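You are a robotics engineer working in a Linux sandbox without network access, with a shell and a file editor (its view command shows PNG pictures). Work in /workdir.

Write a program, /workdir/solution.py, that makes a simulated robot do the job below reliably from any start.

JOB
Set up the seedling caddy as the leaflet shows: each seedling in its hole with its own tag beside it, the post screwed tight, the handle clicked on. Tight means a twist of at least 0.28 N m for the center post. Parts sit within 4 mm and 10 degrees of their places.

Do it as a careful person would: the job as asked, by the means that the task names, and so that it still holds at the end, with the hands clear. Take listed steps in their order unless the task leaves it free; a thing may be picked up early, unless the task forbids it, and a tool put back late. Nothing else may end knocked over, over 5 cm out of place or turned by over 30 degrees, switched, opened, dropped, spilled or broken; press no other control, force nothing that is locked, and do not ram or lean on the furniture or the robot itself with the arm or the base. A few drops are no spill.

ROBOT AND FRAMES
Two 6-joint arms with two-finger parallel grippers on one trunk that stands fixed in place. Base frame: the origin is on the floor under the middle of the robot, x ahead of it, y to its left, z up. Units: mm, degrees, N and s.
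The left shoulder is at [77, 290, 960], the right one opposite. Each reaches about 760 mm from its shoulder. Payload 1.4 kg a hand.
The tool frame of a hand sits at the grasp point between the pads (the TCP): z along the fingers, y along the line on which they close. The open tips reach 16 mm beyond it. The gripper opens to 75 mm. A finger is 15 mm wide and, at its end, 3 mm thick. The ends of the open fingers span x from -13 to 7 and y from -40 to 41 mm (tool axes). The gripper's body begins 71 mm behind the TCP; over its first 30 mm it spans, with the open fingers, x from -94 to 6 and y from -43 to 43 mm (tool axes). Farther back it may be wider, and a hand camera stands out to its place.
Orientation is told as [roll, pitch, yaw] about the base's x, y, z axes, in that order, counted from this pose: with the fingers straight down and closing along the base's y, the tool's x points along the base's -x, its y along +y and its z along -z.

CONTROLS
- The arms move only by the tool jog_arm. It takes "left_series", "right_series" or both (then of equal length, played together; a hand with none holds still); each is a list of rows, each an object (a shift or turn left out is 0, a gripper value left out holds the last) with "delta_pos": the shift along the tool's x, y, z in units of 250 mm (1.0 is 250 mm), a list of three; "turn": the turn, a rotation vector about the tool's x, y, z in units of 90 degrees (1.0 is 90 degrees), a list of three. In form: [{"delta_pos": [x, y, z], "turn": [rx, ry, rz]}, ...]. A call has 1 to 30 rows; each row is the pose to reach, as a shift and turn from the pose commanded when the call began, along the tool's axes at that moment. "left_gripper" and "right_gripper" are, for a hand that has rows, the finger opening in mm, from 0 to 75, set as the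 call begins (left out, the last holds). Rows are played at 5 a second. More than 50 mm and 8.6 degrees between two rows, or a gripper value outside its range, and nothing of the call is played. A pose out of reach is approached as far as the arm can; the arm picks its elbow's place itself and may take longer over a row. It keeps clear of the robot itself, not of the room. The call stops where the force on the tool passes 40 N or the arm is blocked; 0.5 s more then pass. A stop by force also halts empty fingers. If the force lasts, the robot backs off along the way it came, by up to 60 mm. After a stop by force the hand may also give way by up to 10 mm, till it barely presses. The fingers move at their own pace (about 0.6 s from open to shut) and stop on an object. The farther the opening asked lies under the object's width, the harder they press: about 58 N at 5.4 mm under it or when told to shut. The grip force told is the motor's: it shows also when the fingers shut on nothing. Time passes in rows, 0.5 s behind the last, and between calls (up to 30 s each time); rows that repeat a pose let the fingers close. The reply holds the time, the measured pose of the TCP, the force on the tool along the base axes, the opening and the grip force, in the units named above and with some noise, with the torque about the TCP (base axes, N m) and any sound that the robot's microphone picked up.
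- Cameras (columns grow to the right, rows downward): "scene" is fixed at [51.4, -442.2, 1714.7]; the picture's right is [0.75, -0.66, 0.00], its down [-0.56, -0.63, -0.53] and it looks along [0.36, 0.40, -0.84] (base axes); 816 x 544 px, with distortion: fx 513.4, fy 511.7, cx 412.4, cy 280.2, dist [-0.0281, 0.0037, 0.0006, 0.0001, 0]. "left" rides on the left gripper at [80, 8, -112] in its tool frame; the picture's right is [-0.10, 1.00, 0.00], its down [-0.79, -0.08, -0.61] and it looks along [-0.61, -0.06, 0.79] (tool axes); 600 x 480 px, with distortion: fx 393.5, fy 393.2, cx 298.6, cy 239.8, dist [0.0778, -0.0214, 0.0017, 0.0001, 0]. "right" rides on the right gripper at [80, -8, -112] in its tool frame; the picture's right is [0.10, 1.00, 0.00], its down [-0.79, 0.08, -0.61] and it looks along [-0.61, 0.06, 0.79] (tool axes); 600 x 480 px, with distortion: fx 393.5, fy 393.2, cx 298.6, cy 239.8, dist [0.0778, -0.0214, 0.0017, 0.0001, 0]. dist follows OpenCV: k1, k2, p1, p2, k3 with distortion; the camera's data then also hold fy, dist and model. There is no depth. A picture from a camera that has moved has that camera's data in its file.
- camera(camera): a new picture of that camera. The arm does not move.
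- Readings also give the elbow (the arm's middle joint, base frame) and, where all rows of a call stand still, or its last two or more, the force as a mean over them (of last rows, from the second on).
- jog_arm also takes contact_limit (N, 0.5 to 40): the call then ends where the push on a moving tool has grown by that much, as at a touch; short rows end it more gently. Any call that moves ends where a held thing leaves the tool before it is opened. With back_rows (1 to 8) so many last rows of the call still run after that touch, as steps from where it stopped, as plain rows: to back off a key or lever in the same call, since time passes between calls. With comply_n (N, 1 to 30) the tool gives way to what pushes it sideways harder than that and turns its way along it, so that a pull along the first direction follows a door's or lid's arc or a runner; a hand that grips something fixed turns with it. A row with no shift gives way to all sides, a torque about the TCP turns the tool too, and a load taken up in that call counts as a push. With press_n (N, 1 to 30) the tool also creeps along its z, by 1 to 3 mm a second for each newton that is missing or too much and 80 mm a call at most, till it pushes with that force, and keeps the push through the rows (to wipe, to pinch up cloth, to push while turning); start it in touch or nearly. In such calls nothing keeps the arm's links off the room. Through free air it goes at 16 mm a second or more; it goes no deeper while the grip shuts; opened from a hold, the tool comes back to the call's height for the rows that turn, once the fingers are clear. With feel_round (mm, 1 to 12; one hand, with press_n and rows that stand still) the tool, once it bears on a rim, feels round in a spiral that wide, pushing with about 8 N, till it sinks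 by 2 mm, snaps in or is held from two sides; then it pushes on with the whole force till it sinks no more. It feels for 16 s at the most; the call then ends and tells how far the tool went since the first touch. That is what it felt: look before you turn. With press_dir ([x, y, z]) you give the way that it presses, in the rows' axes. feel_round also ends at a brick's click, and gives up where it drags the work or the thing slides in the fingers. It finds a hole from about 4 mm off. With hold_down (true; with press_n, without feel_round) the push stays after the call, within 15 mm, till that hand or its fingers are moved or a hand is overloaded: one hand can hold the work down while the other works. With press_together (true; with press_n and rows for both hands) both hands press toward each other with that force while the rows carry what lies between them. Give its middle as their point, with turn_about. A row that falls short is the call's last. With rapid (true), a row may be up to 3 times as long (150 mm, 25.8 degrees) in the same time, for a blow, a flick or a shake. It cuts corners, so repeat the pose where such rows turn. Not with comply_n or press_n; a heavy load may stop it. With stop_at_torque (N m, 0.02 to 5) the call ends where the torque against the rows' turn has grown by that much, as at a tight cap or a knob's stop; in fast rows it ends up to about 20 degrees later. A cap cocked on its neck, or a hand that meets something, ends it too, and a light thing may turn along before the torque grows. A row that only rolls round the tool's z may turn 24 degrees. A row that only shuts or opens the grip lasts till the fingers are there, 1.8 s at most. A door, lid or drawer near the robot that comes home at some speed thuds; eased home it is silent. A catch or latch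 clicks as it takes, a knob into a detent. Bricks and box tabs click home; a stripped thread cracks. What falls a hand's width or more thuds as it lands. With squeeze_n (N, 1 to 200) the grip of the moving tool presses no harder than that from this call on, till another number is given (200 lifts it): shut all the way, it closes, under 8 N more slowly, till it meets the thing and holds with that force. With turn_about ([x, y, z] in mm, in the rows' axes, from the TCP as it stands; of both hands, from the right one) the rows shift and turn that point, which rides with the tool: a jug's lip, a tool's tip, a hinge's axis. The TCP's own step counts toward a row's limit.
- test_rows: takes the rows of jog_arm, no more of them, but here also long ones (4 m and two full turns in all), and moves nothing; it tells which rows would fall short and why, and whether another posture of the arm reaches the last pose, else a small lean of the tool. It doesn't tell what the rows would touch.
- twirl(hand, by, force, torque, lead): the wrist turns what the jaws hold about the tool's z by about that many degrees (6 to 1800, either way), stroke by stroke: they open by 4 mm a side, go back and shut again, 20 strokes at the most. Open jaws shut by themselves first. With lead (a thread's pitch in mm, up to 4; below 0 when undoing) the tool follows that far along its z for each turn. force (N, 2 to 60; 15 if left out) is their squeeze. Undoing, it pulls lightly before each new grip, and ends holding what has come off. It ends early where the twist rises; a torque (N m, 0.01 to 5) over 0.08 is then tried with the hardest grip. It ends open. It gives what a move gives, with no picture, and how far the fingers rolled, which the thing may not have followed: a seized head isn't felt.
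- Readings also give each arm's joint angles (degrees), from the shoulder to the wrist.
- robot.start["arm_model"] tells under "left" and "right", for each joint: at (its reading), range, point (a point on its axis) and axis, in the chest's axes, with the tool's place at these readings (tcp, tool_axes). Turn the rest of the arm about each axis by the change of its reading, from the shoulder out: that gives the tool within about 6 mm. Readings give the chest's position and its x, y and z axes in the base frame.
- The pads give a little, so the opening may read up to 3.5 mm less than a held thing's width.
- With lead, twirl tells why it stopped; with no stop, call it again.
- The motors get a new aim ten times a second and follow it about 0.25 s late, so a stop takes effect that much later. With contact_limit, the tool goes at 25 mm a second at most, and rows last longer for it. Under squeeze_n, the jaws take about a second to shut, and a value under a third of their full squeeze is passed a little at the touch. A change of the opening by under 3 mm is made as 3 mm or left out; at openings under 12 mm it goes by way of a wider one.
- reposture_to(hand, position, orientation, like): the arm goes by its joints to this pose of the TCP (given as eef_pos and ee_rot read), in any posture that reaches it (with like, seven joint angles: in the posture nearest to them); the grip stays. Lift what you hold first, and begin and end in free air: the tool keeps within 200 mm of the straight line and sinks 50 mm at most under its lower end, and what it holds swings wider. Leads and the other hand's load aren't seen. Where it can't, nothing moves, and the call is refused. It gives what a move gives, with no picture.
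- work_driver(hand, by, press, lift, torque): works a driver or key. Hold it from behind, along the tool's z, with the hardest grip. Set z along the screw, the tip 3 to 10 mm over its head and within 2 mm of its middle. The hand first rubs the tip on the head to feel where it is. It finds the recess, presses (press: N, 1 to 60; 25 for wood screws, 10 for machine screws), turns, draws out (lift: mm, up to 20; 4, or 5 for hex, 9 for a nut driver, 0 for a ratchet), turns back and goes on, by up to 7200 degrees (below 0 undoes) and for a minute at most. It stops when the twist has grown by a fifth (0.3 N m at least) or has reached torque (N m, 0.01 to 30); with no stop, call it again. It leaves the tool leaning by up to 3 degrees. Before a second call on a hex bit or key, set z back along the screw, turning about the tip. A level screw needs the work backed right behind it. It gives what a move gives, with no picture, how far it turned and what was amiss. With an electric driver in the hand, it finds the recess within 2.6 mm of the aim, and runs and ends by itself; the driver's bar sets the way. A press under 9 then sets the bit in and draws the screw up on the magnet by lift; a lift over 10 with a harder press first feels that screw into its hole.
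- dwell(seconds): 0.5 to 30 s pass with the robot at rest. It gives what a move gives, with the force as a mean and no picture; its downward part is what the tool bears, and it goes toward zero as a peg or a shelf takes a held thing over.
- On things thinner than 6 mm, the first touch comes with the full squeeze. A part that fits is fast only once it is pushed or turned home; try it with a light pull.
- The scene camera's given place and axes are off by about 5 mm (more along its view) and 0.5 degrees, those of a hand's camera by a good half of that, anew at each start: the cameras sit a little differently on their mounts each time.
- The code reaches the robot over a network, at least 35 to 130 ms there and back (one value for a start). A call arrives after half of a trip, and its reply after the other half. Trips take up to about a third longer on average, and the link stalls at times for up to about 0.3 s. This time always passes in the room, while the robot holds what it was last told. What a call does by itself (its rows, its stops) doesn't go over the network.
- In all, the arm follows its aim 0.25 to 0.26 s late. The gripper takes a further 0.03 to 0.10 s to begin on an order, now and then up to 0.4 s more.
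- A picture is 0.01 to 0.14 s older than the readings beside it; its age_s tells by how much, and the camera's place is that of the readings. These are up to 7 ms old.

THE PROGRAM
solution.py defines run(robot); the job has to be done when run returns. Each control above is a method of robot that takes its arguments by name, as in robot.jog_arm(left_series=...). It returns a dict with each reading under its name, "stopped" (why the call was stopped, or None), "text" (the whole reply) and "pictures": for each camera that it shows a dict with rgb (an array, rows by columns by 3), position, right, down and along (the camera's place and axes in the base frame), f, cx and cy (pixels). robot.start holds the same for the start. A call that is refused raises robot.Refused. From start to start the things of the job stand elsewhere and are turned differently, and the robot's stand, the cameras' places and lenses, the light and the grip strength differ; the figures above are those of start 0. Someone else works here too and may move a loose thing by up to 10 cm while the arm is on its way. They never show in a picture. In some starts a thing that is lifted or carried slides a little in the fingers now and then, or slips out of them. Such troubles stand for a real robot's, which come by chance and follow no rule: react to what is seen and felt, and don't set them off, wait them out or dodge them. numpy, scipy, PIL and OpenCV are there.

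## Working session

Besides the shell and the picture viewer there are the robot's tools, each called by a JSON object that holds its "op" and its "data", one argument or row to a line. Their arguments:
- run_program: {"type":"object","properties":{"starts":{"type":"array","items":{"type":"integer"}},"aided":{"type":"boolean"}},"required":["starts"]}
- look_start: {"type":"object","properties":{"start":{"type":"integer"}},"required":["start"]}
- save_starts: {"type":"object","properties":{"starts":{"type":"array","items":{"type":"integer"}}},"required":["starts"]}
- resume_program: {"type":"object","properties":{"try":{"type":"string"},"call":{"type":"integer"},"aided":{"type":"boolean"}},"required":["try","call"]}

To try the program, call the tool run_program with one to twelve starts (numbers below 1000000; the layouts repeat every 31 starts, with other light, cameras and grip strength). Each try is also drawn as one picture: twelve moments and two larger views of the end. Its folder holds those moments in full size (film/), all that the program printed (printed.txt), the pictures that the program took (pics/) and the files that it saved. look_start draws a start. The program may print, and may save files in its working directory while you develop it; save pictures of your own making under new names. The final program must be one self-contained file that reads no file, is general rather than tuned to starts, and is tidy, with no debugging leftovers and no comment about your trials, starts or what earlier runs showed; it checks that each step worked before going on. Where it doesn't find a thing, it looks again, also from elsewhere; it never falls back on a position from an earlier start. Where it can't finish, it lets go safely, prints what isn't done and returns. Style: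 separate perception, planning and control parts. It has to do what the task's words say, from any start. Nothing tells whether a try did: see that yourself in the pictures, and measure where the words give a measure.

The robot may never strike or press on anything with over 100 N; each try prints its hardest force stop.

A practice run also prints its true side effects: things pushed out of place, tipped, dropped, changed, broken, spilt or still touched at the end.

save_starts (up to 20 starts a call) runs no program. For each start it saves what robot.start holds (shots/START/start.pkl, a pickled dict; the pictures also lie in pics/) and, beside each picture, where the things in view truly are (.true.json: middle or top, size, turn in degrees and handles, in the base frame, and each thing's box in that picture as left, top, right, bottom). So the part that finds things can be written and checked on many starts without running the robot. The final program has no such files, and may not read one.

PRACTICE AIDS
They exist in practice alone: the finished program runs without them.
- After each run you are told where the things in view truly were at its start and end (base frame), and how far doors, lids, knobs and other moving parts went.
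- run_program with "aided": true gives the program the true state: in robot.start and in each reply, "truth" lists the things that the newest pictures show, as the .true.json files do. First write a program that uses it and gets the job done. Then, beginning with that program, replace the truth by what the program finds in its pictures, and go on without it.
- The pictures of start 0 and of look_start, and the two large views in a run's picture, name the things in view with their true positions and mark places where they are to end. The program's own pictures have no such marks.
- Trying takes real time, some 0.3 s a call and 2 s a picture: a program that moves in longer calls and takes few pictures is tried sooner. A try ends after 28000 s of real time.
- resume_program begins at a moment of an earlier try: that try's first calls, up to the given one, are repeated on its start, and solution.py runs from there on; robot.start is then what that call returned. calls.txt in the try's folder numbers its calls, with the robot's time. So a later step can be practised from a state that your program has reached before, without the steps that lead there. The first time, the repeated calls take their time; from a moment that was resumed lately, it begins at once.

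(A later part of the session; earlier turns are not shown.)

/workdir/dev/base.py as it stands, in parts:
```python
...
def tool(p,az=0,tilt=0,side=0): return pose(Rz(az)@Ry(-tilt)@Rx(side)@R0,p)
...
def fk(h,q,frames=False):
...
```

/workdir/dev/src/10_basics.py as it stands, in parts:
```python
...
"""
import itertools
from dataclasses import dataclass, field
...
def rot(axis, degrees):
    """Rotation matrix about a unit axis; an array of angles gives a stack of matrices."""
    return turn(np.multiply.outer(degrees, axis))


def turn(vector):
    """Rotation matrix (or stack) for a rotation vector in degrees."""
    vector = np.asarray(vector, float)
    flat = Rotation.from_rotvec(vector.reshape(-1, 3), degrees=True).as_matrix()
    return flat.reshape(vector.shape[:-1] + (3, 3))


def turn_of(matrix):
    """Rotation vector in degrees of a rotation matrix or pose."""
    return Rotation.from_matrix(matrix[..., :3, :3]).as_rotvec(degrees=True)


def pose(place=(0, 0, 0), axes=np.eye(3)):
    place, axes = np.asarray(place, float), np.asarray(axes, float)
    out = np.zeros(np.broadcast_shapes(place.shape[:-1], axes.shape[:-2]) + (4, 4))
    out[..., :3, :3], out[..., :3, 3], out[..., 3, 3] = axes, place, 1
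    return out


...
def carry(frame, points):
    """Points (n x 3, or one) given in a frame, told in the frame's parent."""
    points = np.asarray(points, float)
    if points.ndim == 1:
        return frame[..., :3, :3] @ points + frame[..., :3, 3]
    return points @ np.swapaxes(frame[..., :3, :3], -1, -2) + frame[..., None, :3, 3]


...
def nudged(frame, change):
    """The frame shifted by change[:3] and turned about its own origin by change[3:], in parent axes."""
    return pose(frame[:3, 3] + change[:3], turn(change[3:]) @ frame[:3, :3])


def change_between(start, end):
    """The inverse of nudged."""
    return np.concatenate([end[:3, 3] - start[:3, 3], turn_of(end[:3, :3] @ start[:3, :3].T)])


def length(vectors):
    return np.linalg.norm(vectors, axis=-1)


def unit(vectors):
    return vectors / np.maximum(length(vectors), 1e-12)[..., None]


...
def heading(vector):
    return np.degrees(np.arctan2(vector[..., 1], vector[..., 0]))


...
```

View /workdir/v/a.png

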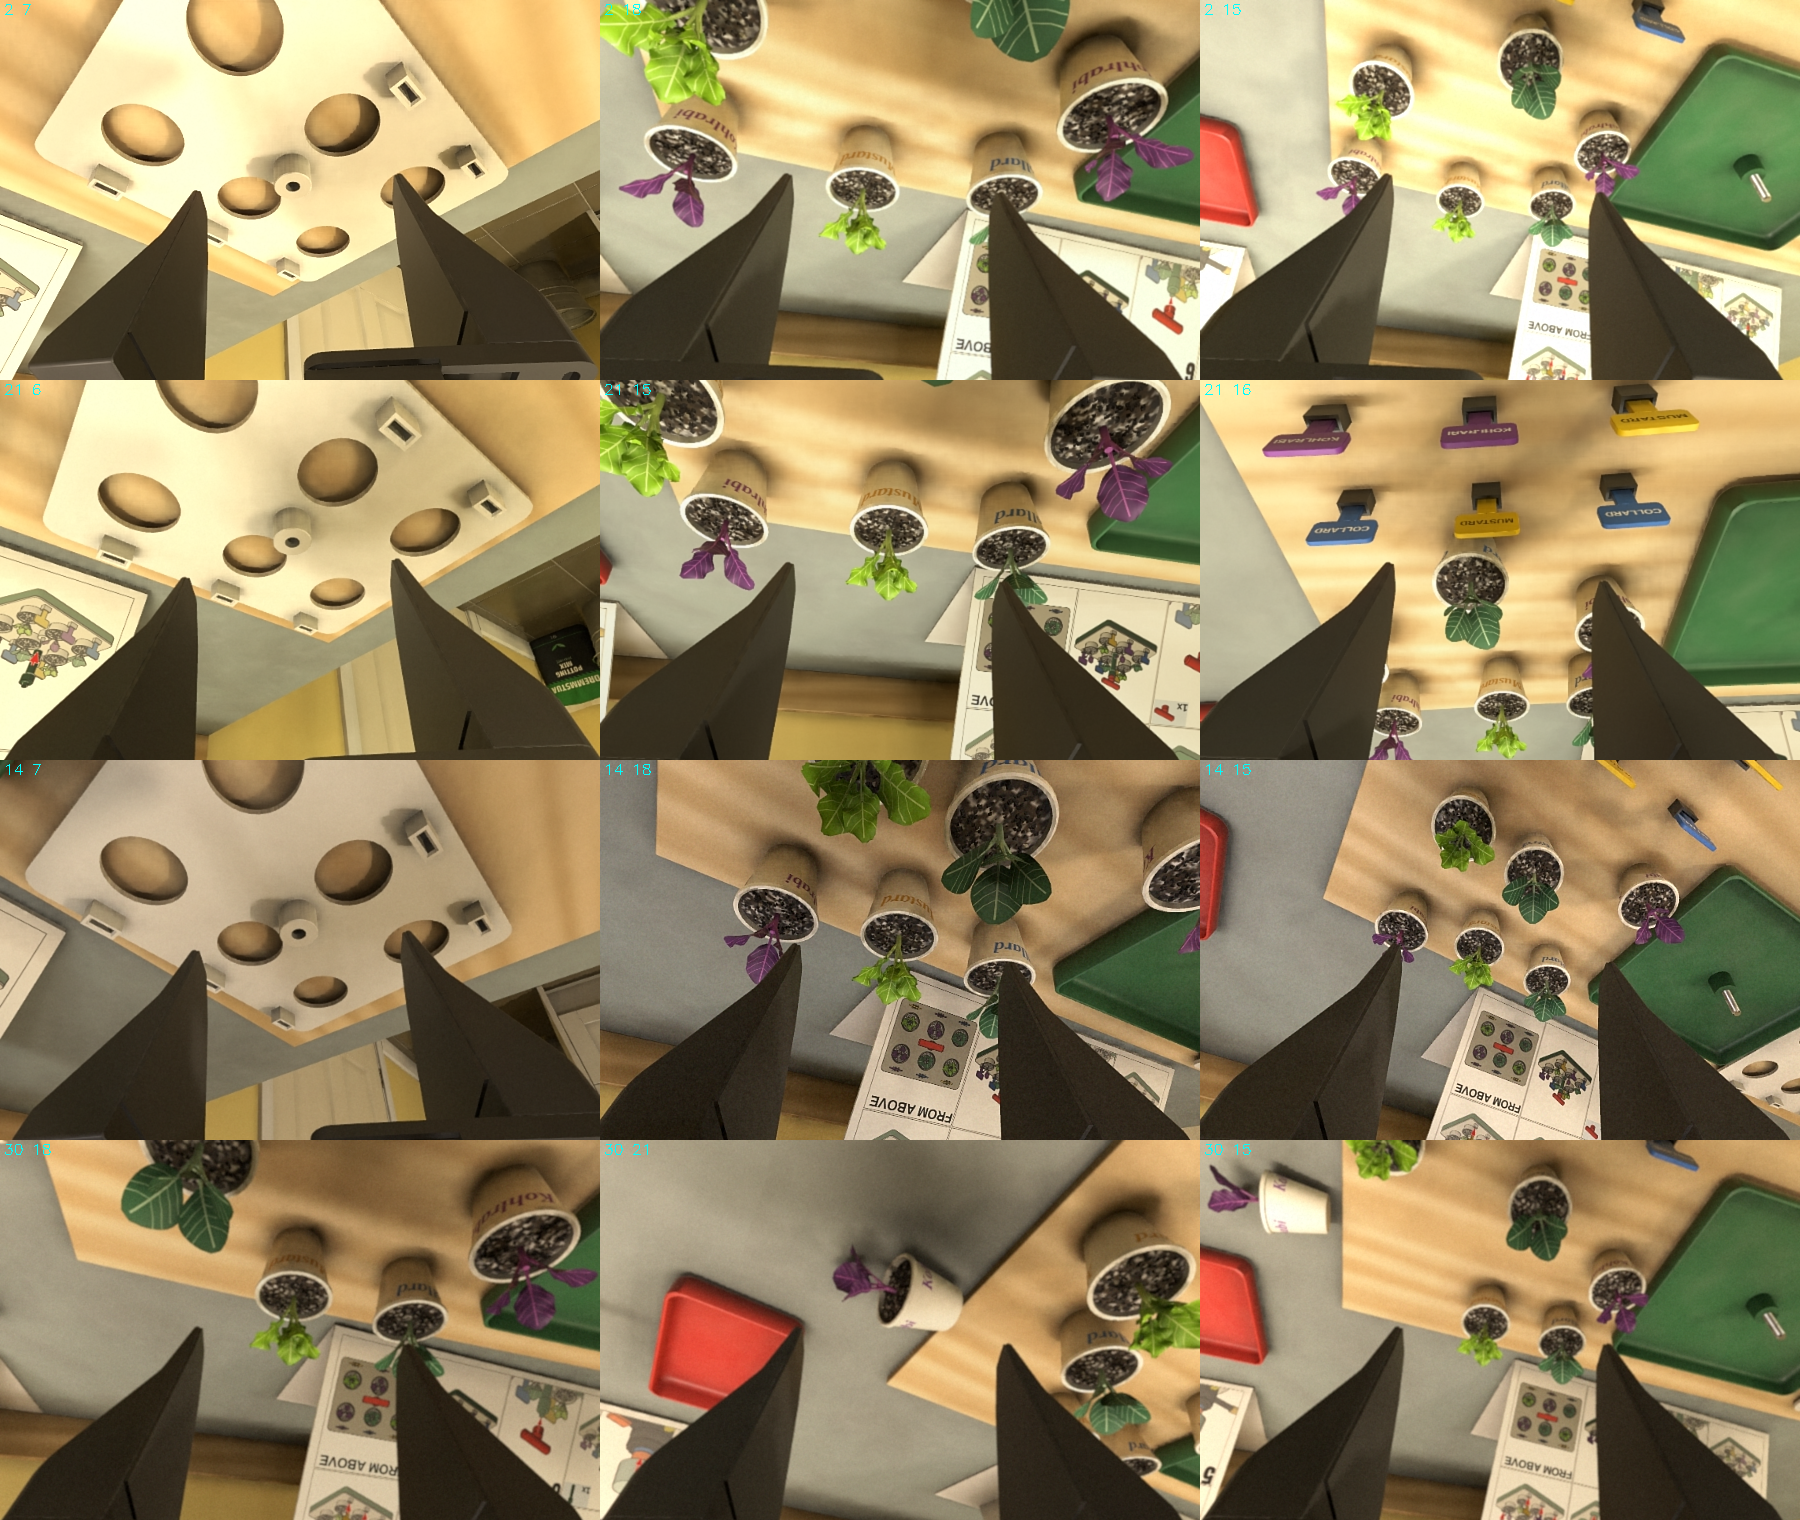

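```bash
cd /workdir/dev && python3 - <<'E'
s=open('src/10_basics.py').read()
s=s.replace('''    return pose(frame[:3, 3] + change[:3], turn(change[3:]) @ frame[:3, :3])''','''    change = np.asarray(change, float)
    return pose(frame[..., :3, 3] + change[..., :3], turn(change[..., 3:]) @ frame[..., :3, :3])''')
s=s.replace('''    return np.concatenate([end[:3, 3] - start[:3, 3], turn_of(end[:3, :3] @ start[:3, :3].T)])''','''    turned = end[..., :3, :3] @ np.swapaxes(start[..., :3, :3], -1, -2)
    return np.concatenate([end[..., :3, 3] - start[..., :3, 3], turn_of(turned)], -1)''')
s=s.replace('''    return Rotation.from_matrix(matrix[..., :3, :3]).as_rotvec(degrees=True)''','''    flat = Rotation.from_matrix(matrix[..., :3, :3].reshape(-1, 3, 3)).as_rotvec(degrees=True)
    return flat.reshape(matrix.shape[:-2] + (3,))''')
s+='''

def spread_of(shift, angle):
    """Covariance of a pose change from deviations in mm and degrees, one or three of each."""
    return np.diag(np.concatenate([np.broadcast_to(shift, 3), np.broadcast_to(angle, 3)]) ** 2.0)


class Trouble(Exception):
    """A step could not be done."""
'''
open('src/10_basics.py','w').write(s)
E
cat > src/20_shapes.py <<'E'


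# ---------------------------------------------------------------------------------------------------
# Shapes: the things, the bench and the hand, each as convex solids in a frame of its own
# ---------------------------------------------------------------------------------------------------

BOARD_TOP, TABLE_TOP = 750.0, 740.0
TRAY_FLOOR, PLATE_SEAT, STUD_TIP = 4.0, 29.0, 60.0
HUB_TOP, SOCKET_TOP = 18.0, 12.0
POST_SHOULDER, POST_TOP = 94.0, 106.0
FINGERTIP = 15.0
KINDS = ("mustard", "collard", "kohlrabi")
# The leaflet's view from above: each hole's place on the plate and its seedling, far row first.
LEAFLET = {(43, 80): "mustard", (43, 0): "collard", (43, -80): "kohlrabi",
           (-43, 80): "collard", (-43, 0): "kohlrabi", (-43, -80): "mustard"}
SOCKETS = {(85 * np.sign(x), y): kind for (x, y), kind in LEAFLET.items()}
TAG_HOLDERS = [(x, y) for x in (-155, -105) for y in (-190, -275, -360)]
FINGERS_DOWN = np.diag([-1.0, 1.0, -1.0])


def ring(radius, height, count=32):
    angles = (np.arange(count) + 0.5) * 2 * np.pi / count
    return np.column_stack([radius * np.cos(angles), radius * np.sin(angles), np.full(count, height)])


def lathe(*profile, count=32):
    return np.vstack([ring(radius, height, count) for radius, height in profile])


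def rounded(half_x, half_y, radius, height):
    """The corners of a rectangle with rounded corners, anticlockwise."""
    angles = np.radians(np.add.outer([0, 90, 180, 270], np.linspace(0, 90, 6)).ravel())
    centres = np.repeat([[1, 1], [-1, 1], [-1, -1], [1, -1]], 6, 0) * [half_x - radius, half_y - radius]
    return np.column_stack([centres + radius * np.column_stack([np.cos(angles), np.sin(angles)]),
                            np.full(24, height)])


def box(*spans):
    return np.array(list(itertools.product(*spans)), float)


class Solid:
    """A convex piece. With a colour, its outline is looked for in pictures; a soft one hides nothing."""

    def __init__(self, corners, colour=None, soft=False):
        self.corners, self.colour, self.soft = corners, colour, soft
        self.hull = ConvexHull(corners)
        self.planes = np.unique(self.hull.equations.round(4), axis=0)
        self.centre = (corners.min(0) + corners.max(0)) / 2
        self.radius = length(corners - self.centre).max()

    def surface(self, spacing):
        """Evenly strewn points of the surface, each followed by its normal."""
        triangles = self.corners[self.hull.simplices]
        areas = length(np.cross(triangles[:, 1] - triangles[:, 0], triangles[:, 2] - triangles[:, 0])) / 2
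        count = max(8, int(areas.sum() / spacing ** 2))
        chosen = np.searchsorted(np.cumsum(areas), (np.arange(count) + 0.5) * areas.sum() / count)
        shares = np.random.default_rng(0).dirichlet(np.ones(3), count)
        return np.hstack([np.einsum("nk,nkd->nd", shares, triangles[chosen]), self.hull.equations[chosen, :3]])

    def skin(self, spacing):
        """Points on the edges and faces, for clearance tests."""
        ends = self.corners[self.hull.simplices[:, [[0, 1], [1, 2], [2, 0]]]].reshape(-1, 2, 3)
        lines = [np.linspace(a, b, int(length(b - a) / spacing) + 2) for a, b in ends]
        points = np.vstack([self.corners, *lines, self.surface(spacing)[:, :3]])
        first = np.unique(np.floor(points / spacing), axis=0, return_index=True)[1]
        return points[np.sort(first)]


def crease(loop, spacing, hole=False, facing=0, at=(0, 0)):
    """Samples on the edge of a level, pale face: point, way out of the face, and when they count.

    With facing 1 they count only where the way out leads toward the camera, with -1 only elsewhere.
    """
    steps = np.roll(loop, -1, 0) - loop
    marks = np.concatenate([[0], np.cumsum(length(steps))])
    along = np.arange(spacing / 2, marks[-1], spacing)
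    index = np.searchsorted(marks, along) - 1
    points = loop[index] + unit(steps[index]) * (along - marks[index])[:, None] + (*at, 0)
    return np.column_stack([points, np.cross(unit(steps[index]), -Z if hole else Z), np.full(len(points), facing)])


@dataclass
class Patch:
    """Points with normals at which a colour should show (sign 1) or should not (sign -1)."""
    colour: str
    spots: np.ndarray
    weight: float = 1.0
    sign: int = 1
    rimmed: bool = False


def level(points):
    return np.hstack([points, np.tile(Z, (len(points), 1))])


def painted(solids, spacing):
    return Patch(solids[0].colour, np.vstack([solid.surface(spacing) for solid in solids]), rimmed=True)


@dataclass
class Rest:
    """A way to lie on a level support, how the thing looks then, and a point by which a search begins."""
    tilt: float
    patches: list
    key: tuple
    key_colour: str


def hand_axes(azimuth, tilt, roll=0.0):
    """Fingers down, then leaned so that they point toward the azimuth with the camera low."""
    return rot(Z, azimuth) @ rot(Y, -np.asarray(tilt, float)) @ rot(X, roll) @ FINGERS_DOWN


def grips(axes, centre, depth):
    """Tool poses whose fingertips reach so far past a point between the pads."""
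    return pose(centre - axes[..., 2] * (FINGERTIP - depth), axes).reshape(-1, 4, 4)


def grid(*ranges):
    return [values.ravel() for values in np.meshgrid(*ranges, indexing="ij")]


@dataclass(eq=False)
class Shape:
    name: str
    solids: list
    rests: list = field(default_factory=list)
    creases: np.ndarray = field(default_factory=lambda: np.zeros((0, 7)))
    period: float = 180.0
    grasps: np.ndarray = None
    width: float = 0.0
    squeeze: float = 200.0
    kind_colours: tuple = ()
    kind_spots: np.ndarray = None

    def __post_init__(self):
        self.corners = np.vstack([solid.corners for solid in self.solids if not solid.soft])
        self.centre = (self.corners.min(0) + self.corners.max(0)) / 2
        self.radius = length(self.corners - self.centre).max()

    @functools.cached_property
    def skin(self):
        return np.vstack([solid.skin(min(12.0, self.radius / 7)) for solid in self.solids])

    def resting(self, tilt, yaws):
        """Poses on the plane z = 0 with the middle over the origin."""
        axes = rot(Z, yaws) @ rot(Y, -tilt)
        lowest = (self.corners @ rot(Y, -tilt)[2]).min()
        return pose(-(axes @ self.centre) * (1, 1, 0) - lowest * Z, axes)


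def tray_shape():
    """Origin: on the board, under the stud."""
    pan = Solid(np.vstack([rounded(97, 121, 12, 0), rounded(98, 122, 12, 24.5)]), "green")
    stud = Solid(lathe((4, 24), (4, STUD_TIP), count=12))
    return Shape("tray", [pan, stud], [Rest(0, [painted([pan], 16)], (0, 0, 24), "green")])


def plate_shape():
    """Origin: the middle of the top face."""
    outline = rounded(98, 122, 12.3, 0)
    solids = [Solid(np.vstack([outline, outline - 4 * Z])), Solid(lathe((12.1, 0), (12.1, HUB_TOP), count=16)),
              Solid(box((-93, 93), (-117, 117), (-11, -4)), soft=True)]
    solids += [Solid(box((-4.6, 4.6), (-9.2, 9.2), (0, SOCKET_TOP)) + (*at, 0)) for at in SOCKETS]
    creases = [crease(outline, 5), crease(ring(12.1, HUB_TOP), 3, facing=1)]
    creases += [crease(ring(22.55, 0, 64), 4, hole=True, at=at) for at in LEAFLET]
    creases += [crease(rounded(2.05, 6.55, 0.1, SOCKET_TOP), 2.5, hole=True, at=at) for at in SOCKETS]
    around = np.vstack([ring(31, 0, 10) + (*at, 0) for at in LEAFLET])
    within = np.vstack([ring(15, -2, 7) + (*at, 0) for at in LEAFLET])
    patches = [Patch("pale", level(around)), Patch("pale", level(within), sign=-1),
               Patch("pale", level(crease(rounded(91, 115, 12, 0), 35)[:, :3]), 0.4),
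               Patch("pale", level(crease(rounded(106, 130, 12, -4), 35)[:, :3]), 0.4, sign=-1)]
    azimuths, tilts = grid(np.arange(0, 360, 10), np.arange(-10, 46, 5))
    heights = 4 + 7 * np.abs(np.sin(np.radians(tilts))) + 7 * np.cos(np.radians(tilts))
    grasps = grips(hand_axes(azimuths, tilts), np.outer(heights, Z), 7)
    plate = Shape("plate", solids, [Rest(0, patches, (0, 0, 0), "any")], np.vstack(creases), 180, grasps, 24.2)
    plate.corners = np.vstack([plate.corners, solids[2].corners])
    return plate


def cup_shape():
    """Origin: the middle of the bottom."""
    body = Solid(lathe((18, 0), (24.2, 44)), "pale")
    rim = Solid(lathe((25.3, 44), (25.3, 47)), "pale")
    plant = Solid(lathe((4, 47), (22, 72), (18, 88), count=10), soft=True)
    creases = [crease(ring(22.5, 47, 64), 2.5, hole=True, facing=-1), crease(ring(22.5, 44, 64), 2.5, hole=True, facing=1)]
    leaves = np.vstack([ring(1, 56, 2), ring(4, 66, 4), ring(10, 74, 6), ring(12, 81, 6)])
    foliage = Patch("leaf", np.hstack([leaves, 0 * leaves]), 0.5)
    soil = Patch("soil", level(np.vstack([ring(18, 45, 12), ring(10, 45, 6)])))
    standing = [soil, foliage, Patch("soil", level(np.vstack([ring(25, 47, 14), ring(29, 44, 14)])), sign=-1),
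                Patch("pale", level(ring(24, 47, 16)), 0.5)]
    lying = [painted([body], 8), foliage, Patch("leaf", body.surface(14), 0.3, sign=-1)]
    rests = [Rest(0, standing, (0, 0, 45), "soil"), Rest(80.6, lying, (0, 0, 74), "leaf")]
    grasps = grips(hand_axes(*grid(np.arange(0, 360, 15), np.arange(-10, 121, 5))), 44 * Z, 9)
    return Shape("seedling", [body, rim, plant], rests, np.vstack(creases), 0, grasps, 50.6, 6.0,
                 ("lime", "green", "purple"), leaves)


def tag_shape():
    """Origin: the end of the stem; the face looks along x."""
    outline = rounded(19, 11, 4, 0)[:, [2, 0, 1]] + 45 * Z
    head = Solid(np.vstack([outline - 1.5 * X, outline + 1.5 * X]), "tag")
    stem = Solid(box((-1.5, 1.5), (-6, 6), (0, 35)), "tag")
    rests = [Rest(tilt, [painted([head, stem], 3.5)], (0, 0, 45), "tag") for tilt in (0, 90)]
    grasps = grips(hand_axes(*grid([0, 180], np.arange(-30, 126, 5))), 47 * Z, 9)
    return Shape("tag", [head, stem], rests, grasps=grasps, width=38.0, squeeze=25.0,
                 kind_colours=("yellow", "blue", "purple"), kind_spots=box((0,), (-15, -8, 0, 8, 15), (37, 53)))


def post_shape():
    """Origin: the mouth of the threaded bore."""
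    shaft = Solid(lathe((9, 0), (9, 72)), "green")
    head = Solid(lathe((9, 70), (13.2, 74), (13.2, POST_SHOULDER)), "green")
    spigot = Solid(lathe((6, POST_SHOULDER), (6, POST_TOP - 1.2), (4.8, POST_TOP)), "green")
    solids = [shaft, head, spigot]
    rests = [Rest(tilt, [painted(solids, 6)], (0, 0, 50), "green") for tilt in (87, 0)]
    grasps = grips(hand_axes(*grid(np.arange(0, 360, 15), np.arange(0, 116, 5))), 82 * Z, 6)
    return Shape("post", solids, rests, period=0, grasps=grasps, width=25.5)


def handle_shape():
    """Origin: the mouth of the socket; the bar runs along y."""
    bar = Solid(lathe((6.5, -40), (9, -37), (9, 37), (6.5, 40))[:, [0, 2, 1]] + 28 * Z, "red")
    socket = Solid(lathe((12, 0), (12, 16), (9, 26)), "red")
    rests = [Rest(tilt, [painted([bar, socket], 5)], (0, 0, 28), "red") for tilt in (104, 0)]
    ends, rounds, leans = grid([90, -90], np.arange(-130, 131, 5), [-20, -10, 0, 10, 20, 30])
    axes = rot(Y, rounds) @ hand_axes(ends, leans)
    grasps = grips(axes, np.outer(24 * np.sign(ends), Y) + 28 * Z, 3.5)
    return Shape("handle", [bar, socket], rests, grasps=grasps, width=18.0)


def bench_shape():
    """The board with its tag holders and peg, the table, and room for what else stands there. Origin: the tray's."""
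    board = box((-195, 155), (-430, 430), (TABLE_TOP - BOARD_TOP, 0))
    table = box((-400, 600), (-1200, 900), (-200, TABLE_TOP - BOARD_TOP))
    peg = lathe((4, 0), (4, 13), count=8) + (-145, 210, 0)
    holders = [box((-5, 5), (-9.5, 9.5), (0, 18)) + (*at, 0) for at in TAG_HOLDERS]
    leaflet = np.vstack([box((180, 500), (-350, 185), (-10,)), box((285, 500), (-350, 185), (265,))])
    neighbours = box((20, 600), (-1200, -660), (-10, 220))
    return Shape("bench", [Solid(corners) for corners in (board, table, peg, *holders, leaflet, neighbours)])


TRAY, PLATE, CUP, TAG, POST, HANDLE = (tray_shape(), plate_shape(), cup_shape(), tag_shape(), post_shape(),
                                       handle_shape())
BENCH = bench_shape()
TRUNK = Shape("trunk", [Solid(box((-200, 163), (-500, 500), (760, 845))),
                        *(Solid(lathe((75, 845), (75, 1000), count=12) + (60, y, 0)) for y in (-300, 300))])

# One finger in the tool's frame, with y counted from its pad.
FINGER_EDGE = np.array([(6.7, 24.8, -55.2), (6.4, 7.3, -12.7), (6.3, 2.65, 13.9), (6.3, 0, 14.9), (-7, 0, 14.6),
                        (-35.8, 0, -25.1)])
FINGER = [Solid(np.vstack([box((-7, 6.4), (0, 2.7), (FINGERTIP,)), box((-27, 6.4), (0, 7.3), (-12.7,))])),
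          Solid(np.vstack([box((-27, 6.4), (0, 7.3), (-12.7,)), box((-60, 6.7), (0, 24.8), (-55.2, -71))]))]
PALM = [Solid(box((-94, 6), (-43, 43), (-101, -71))), Solid(lathe((40, -200), (40, -101), count=12) - 44 * X),
        Solid(box((0, 70), (-10, 10), (-135, -105))), Solid(box((62, 100), (-26, 26), (-134, -96)))]
FINGER_SKIN = np.vstack([FINGER[0].corners, FINGER[0].skin(5), FINGER[1].skin(9)])
PALM_SKIN = np.vstack([np.vstack([solid.corners, solid.skin(16)]) for solid in PALM])


def on_both_fingers(points, opening):
    outer = points + opening / 2 * Y
    return np.stack([outer, outer * (1, -1, 1)])
E
sed -i 's/^import itertools/import functools\nimport itertools/' src/10_basics.py
cat > src/30_kinematics.py <<'E'


# ---------------------------------------------------------------------------------------------------
# Kinematics: six joints an arm; side is 1 for the left arm and -1 for the right
# ---------------------------------------------------------------------------------------------------

SIDES = {"left": 1, "right": -1}
LOWEST = np.array([-148, -88, 22, -88, 2, -118.0])
HIGHEST = np.array([173, 118, 175, 88, 178, 118.0])
UPPER_ARM, FOREARM, WRIST_DROP = 264.0, np.array([245.0, 0, 60.0]), 74.0
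WRIST_TO_TOOL = np.array([-44, 0, -166.3])


def shoulder(side):
    return np.array([60.0, 300.0 * side, 960.0])


def links(side, joints):
    """The frames of the six links and of the tool."""
    q = np.moveaxis(np.asarray(joints, float), -1, 0)
    steps = [pose(shoulder(side), rot(Z, -side * q[0])), pose(20 * X, rot(Y, q[1])),
             pose(UPPER_ARM * Z, rot(Y, q[2] - 90)), pose(FOREARM, rot(Y, q[3] - 90)),
             pose(-WRIST_DROP * Z, rot(X, side * (q[4] - 90))), pose(axes=rot(Z, side * q[5])),
             pose(WRIST_TO_TOOL, FINGERS_DOWN)]
    return list(itertools.accumulate(steps, np.matmul))


def tool_at(side, joints):
    return links(side, joints)[-1]


def joints_for(side, frames):
    """Joint angles for tool poses. A pose out of reach gives a straight elbow, which is out of range."""
    wrist = carry(frames, WRIST_TO_TOOL) - shoulder(side)
    swing = heading(wrist)
    local = rot(Z, -swing) @ frames[..., :3, :3] @ FINGERS_DOWN
    pitch = np.arctan2(local[..., 0, 2], local[..., 2, 2])
    sway = np.degrees(np.arcsin(np.clip(-local[..., 1, 2], -1, 1)))
    roll = np.degrees(np.arctan2(local[..., 1, 0], local[..., 1, 1]))
    out = length(wrist[..., :2]) - 20 + WRIST_DROP * np.sin(pitch)
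    up = wrist[..., 2] + WRIST_DROP * np.cos(pitch)
    span, fore = np.maximum(np.hypot(out, up), 1), length(FOREARM)
    bend = np.arccos(np.clip((span ** 2 - UPPER_ARM ** 2 - fore ** 2) / (2 * UPPER_ARM * fore), -1, 1))
    lift = np.degrees(np.arctan2(out, up) - np.arctan2(fore * np.sin(bend), UPPER_ARM + fore * np.cos(bend)))
    elbow = np.degrees(bend + np.arctan2(FOREARM[2], FOREARM[0]))
    return np.stack([-side * swing, lift, elbow, np.degrees(pitch) + 180 - lift - elbow, 90 + side * sway,
                     side * roll], -1)


def room_left(joints):
    """Degrees to the nearest end of a joint's range."""
    return np.minimum(joints - LOWEST, HIGHEST - joints).min(-1)


def joint_axes(side, joints):
    """Each joint's axis and a point on it."""
    frames = np.stack(links(side, joints)[:6], -3)
    local = np.array([-side * Z, Y, Y, Y, side * X, side * Z])
    return np.einsum("...jab,jb->...ja", frames[..., :3, :3], local), frames[..., :3, 3]


def joint_torques(side, joints, point, force, torque=np.zeros(3)):
    """The joint torques (N m) that amount to a force at a point and a torque."""
    axes, pivots = joint_axes(side, joints)
    return np.sum(axes * (np.cross(np.asarray(point)[..., None, :] - pivots, force) / 1000 + torque), -1)
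E
cat > build.sh <<'E'
#!/bin/sh
# build.sh [extra files...]  -> /workdir/solution.py ; always refreshes dev/sol.py
cd /workdir/dev
cat src/*.py > sol.py
cat sol.py "$@" > ../solution.py
E
chmod +x build.sh; cat src/*.py > sol.py; python3 - <<'E'
import time;t=time.time()
from sol import *
print(time.time()-t,len(FINGER_SKIN),len(PALM_SKIN),[(s.name,len(s.skin),len(s.grasps),sum(len(x.planes) for x in s.solids),[[len(p.spots) for p in r.patches] for r in s.rests]) for s in (PLATE,CUP,TAG,POST,HANDLE)])
import base
q=np.random.default_rng(0).uniform([-60,0,40,-60,30,-100],[60,60,140,60,150,100],(5,6))
for h,s in SIDES.items(): print(abs(tool_at(s,q)[0]-base.fk(h,q[0])).max(),abs(joints_for(s,tool_at(s,q))-q).max())
import pickle
D=pickle.load(open('../runs/010_start2/D.pkl','rb'))
bad=np.array(['no clear' in d[3] for d in D])
def gap(sol,P): return (P@sol.planes[:,:3].T+sol.planes[:,3]).max(-1).min()
G=[]
for d in D:
    P=carry(d[2],np.vstack([*on_both_fingers(FINGER_SKIN,d[1]),PALM_SKIN]));G.append([gap(s,P) for s in TRUNK.solids])
G=np.array(G);g=G.min(1)
for m in(-15,-10,-5,0,5,10,15):print(m,'missed',(bad&(g>m)).sum(),'false',(~bad&(g<=m)).sum())
for i in np.flatnonzero(bad&(g>0)):print(D[i][:2],D[i][2][:3,3],carry(D[i][2],(80,0,-112)).round(),G[i].round(),joints_for(SIDES[D[i][0]],D[i][2]).round())
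print()
for i in np.flatnonzero(~bad&(g<-15))[:25]:print(D[i][:2],D[i][2][:3,3],carry(D[i][2],(80,0,-112)).round(),G[i].round())
E
```

```text
0.3570528030395508 166 360 [('plate', 967, 432, 86, [[60, 42, 23, 26]]), ('seedling', 774, 648, 90, [[18, 18, 28, 16], [136, 18, 44]]), ('tag', 170, 64, 32, [[252], [252]]), ('post', 184, 576, 166, [[223], [223]]), ('handle', 236, 636, 164, [[295], [295]])]
5.684341886080802e-14 8.526512829121202e-14
5.684341886080802e-14 8.526512829121202e-14
-15 missed 68 false 37
-10 missed 45 false 45
-5 missed 27 false 59
0 missed 13 false 89
5 missed 9 false 128
10 missed 5 false 183
15 missed 1 false 230
('left', 75) [190.6  181.14 864.77] [176. 108. 980.] [  7. 318.  30.] [ 25. -15. 145.  53.  87.  97.]
('left', 20) [184.31 129.96 842.65] [ 79.  59. 896.] [  1. 251.  59.] [ 70. -11. 149.  40. 124. 114.]
('left', 20) [ 126.59    0.32 1006.89] [  -2.   49. 1003.] [131. 184. 148.] [ 99.  -4. 111.  59. 145.  70.]
('left', 20) [137.55 356.58 943.34] [  53.  308. 1041.] [ 81. 502.   7.] [-44. -39. 138.  73.  83.  -8.]
('left', 20) [142.41 -45.5  870.47] [182.  71. 932.] [  9. 139. 149.] [ 72.  11. 119.  27.  73. -32.]
('right', 75) [ 222.02 -376.18  834.37] [ 251. -350.  966.] [  1.  48. 551.] [-54.   5. 143.  45.  74.  66.]
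('right', 75) [ 162.8  -122.93  856.67] [  37. -146.  908.] [  1.  34. 299.] [ 70. -27. 156.  28. 115.  60.]
('right', 75) [196.96 -70.63 869.  ] [ 169. -142.  984.] [ 12.  98. 234.] [ 57.  16. 113.  54.  86.  -5.]
('right', 75) [ 199.98 -302.22  861.44] [ 236. -300.  994.] [ 11.  25. 507.] [-34.  20. 132.  66.  74.  45.]
('right', 75) [ 136.26 -467.54  874.54] [ 146. -449. 1011.] [  8.  64. 628.] [-37.  22. 123.  66. 116. -23.]
('right', 75) [ 247.89 -421.94  765.  ] [ 167. -379.  868.] [  0.  35. 573.] [-42.  18. 141.  17.  78.   1.]
('right', 75) [ 151.69 -359.26  978.34] [  51. -299. 1050.] [105.  13. 480.] [ -2. -46. 134.  76. 113.  11.]
('right', 75) [ 183.94 -137.    875.71] [ 158. -114. 1009.] [ 10.  45. 312.] [ 22. -16. 150.  42.  68.  86.]

('left', 75) [307.45 500.83 765.  ] [171. 507. 783.] [-17. 665. 123.]
('left', 75) [286.31 241.74 765.  ] [173. 319. 776.] [-21. 459.  35.]
('left', 75) [201.19 517.66 765.  ] [ 92. 573. 829.] [-28. 657.  98.]
('left', 75) [122.91 574.15 765.  ] [139. 438. 749.] [-33. 630.  51.]
('left', 75) [134.12 459.1  765.  ] [110. 464. 900.] [-32. 661.  61.]
('left', 75) [219.15 246.21 765.  ] [135. 270. 871.] [  5. 429. -17.]
('left', 75) [134.09 454.11 765.  ] [114. 394. 887.] [-26. 588.   8.]
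('left', 75) [138.4  609.14 765.  ] [100. 485. 809.] [-42. 676.  81.]
('left', 75) [153.69 538.47 765.  ] [144. 542. 902.] [-32. 618.  92.]
('left', 75) [264.42 384.38 822.23] [157. 469. 802.] [-38. 574.  63.]
('left', 75) [272.37 486.18 765.  ] [135. 497. 767.] [-27. 655. 101.]
('left', 75) [218.37 388.13 765.  ] [123. 443. 847.] [-21. 547.  45.]
('left', 75) [238.07 307.39 804.73] [124. 348. 870.] [ -0. 474. -29.]
('left', 75) [244.18 565.65 765.  ] [120. 506. 766.] [-22. 689.  98.]
('left', 75) [140.75 466.89 765.  ] [161. 469. 901.] [-20. 664.  92.]
('left', 75) [192.99 554.17 765.  ] [124. 452. 827.] [-40. 641.  59.]
('left', 75) [201.94 499.7  765.  ] [227. 378. 823.] [-26. 570.  72.]
('left', 20) [249.09 573.54 765.  ] [129. 506. 759.] [-19. 696. 102.]
('left', 20) [171.93 505.18 765.  ] [225. 425. 864.] [-17. 619. 106.]
('left', 20) [128.98 482.22 765.  ] [145. 490. 902.] [-17. 690.  98.]
('left', 20) [186.59 559.31 765.  ] [137. 465. 852.] [-17. 661.  79.]
('left', 20) [135.34 490.8  765.  ] [ 91. 569. 869.] [-24. 650. 107.]
('left', 20) [190.42 496.13 765.  ] [ 67. 507. 824.] [-21. 670.  92.]
('left', 20) [184.63 356.88 765.  ] [124. 308. 878.] [  6. 501. -31.]
('left', 20) [282.99 475.74 765.  ] [150. 477. 801.] [-36. 667.  89.]
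```

```bash
cd /workdir/dev && cat > body2.py <<'E'
from sol import *
import pickle
D=[d for d in pickle.load(open('../runs/010_start2/D.pkl','rb')) if d[2][0,3]>170]
bad=np.array(['no clear' in d[3] for d in D])
S=np.vstack([np.vstack([s.corners,s.skin(16)]) for s in PALM[:2]])
P=np.array([carry(d[2],np.vstack([*on_both_fingers(FINGER_SKIN[::2],d[1]),S])) for d in D]);C=np.array([carry(d[2],(80,8*SIDES[d[0]],-112)) for d in D])
def sd(p,x):
    q=np.stack([p[...,0]-x[0],abs(p[...,1])-x[1],x[2]-p[...,2],p[...,2]-x[3]],-1);b=length(np.maximum(q,0))+np.minimum(q.max(-1),0)
    c=np.maximum(np.hypot(p[...,0]-60,abs(p[...,1])-300)-x[4],p[...,2]-x[5])
    return np.minimum(b,c)
def g(x): return np.minimum(sd(P,x).min(1),sd(C,x)-x[6])
def cost(x): a=g(x);return np.log1p(np.exp(np.clip(np.where(bad,a,-a)/3,-30,30))).clip(0,5).sum()
from scipy.optimize import minimize
r=minimize(cost,[160,440,760,850,60,1000,30],method='Powell',options=dict(xtol=.5,maxfev=900));a=g(r.x);print(r.x.round(),r.fun,(bad&(a>0)).sum(),(~bad&(a<0)).sum(),np.sort(a[bad])[-6:],np.sort(a[~bad])[:6])
E
python3 body2.py
```

```text
[163. 430. 750. 852.  63. 995.  19.] 52.77816238576102 12 12 [3.28943838 3.35625314 3.44786215 3.69011365 4.07696793 4.96737027] [-19.20006401  -4.31527009  -4.20744198  -3.62305445  -2.89206714
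  -2.68654086]
```

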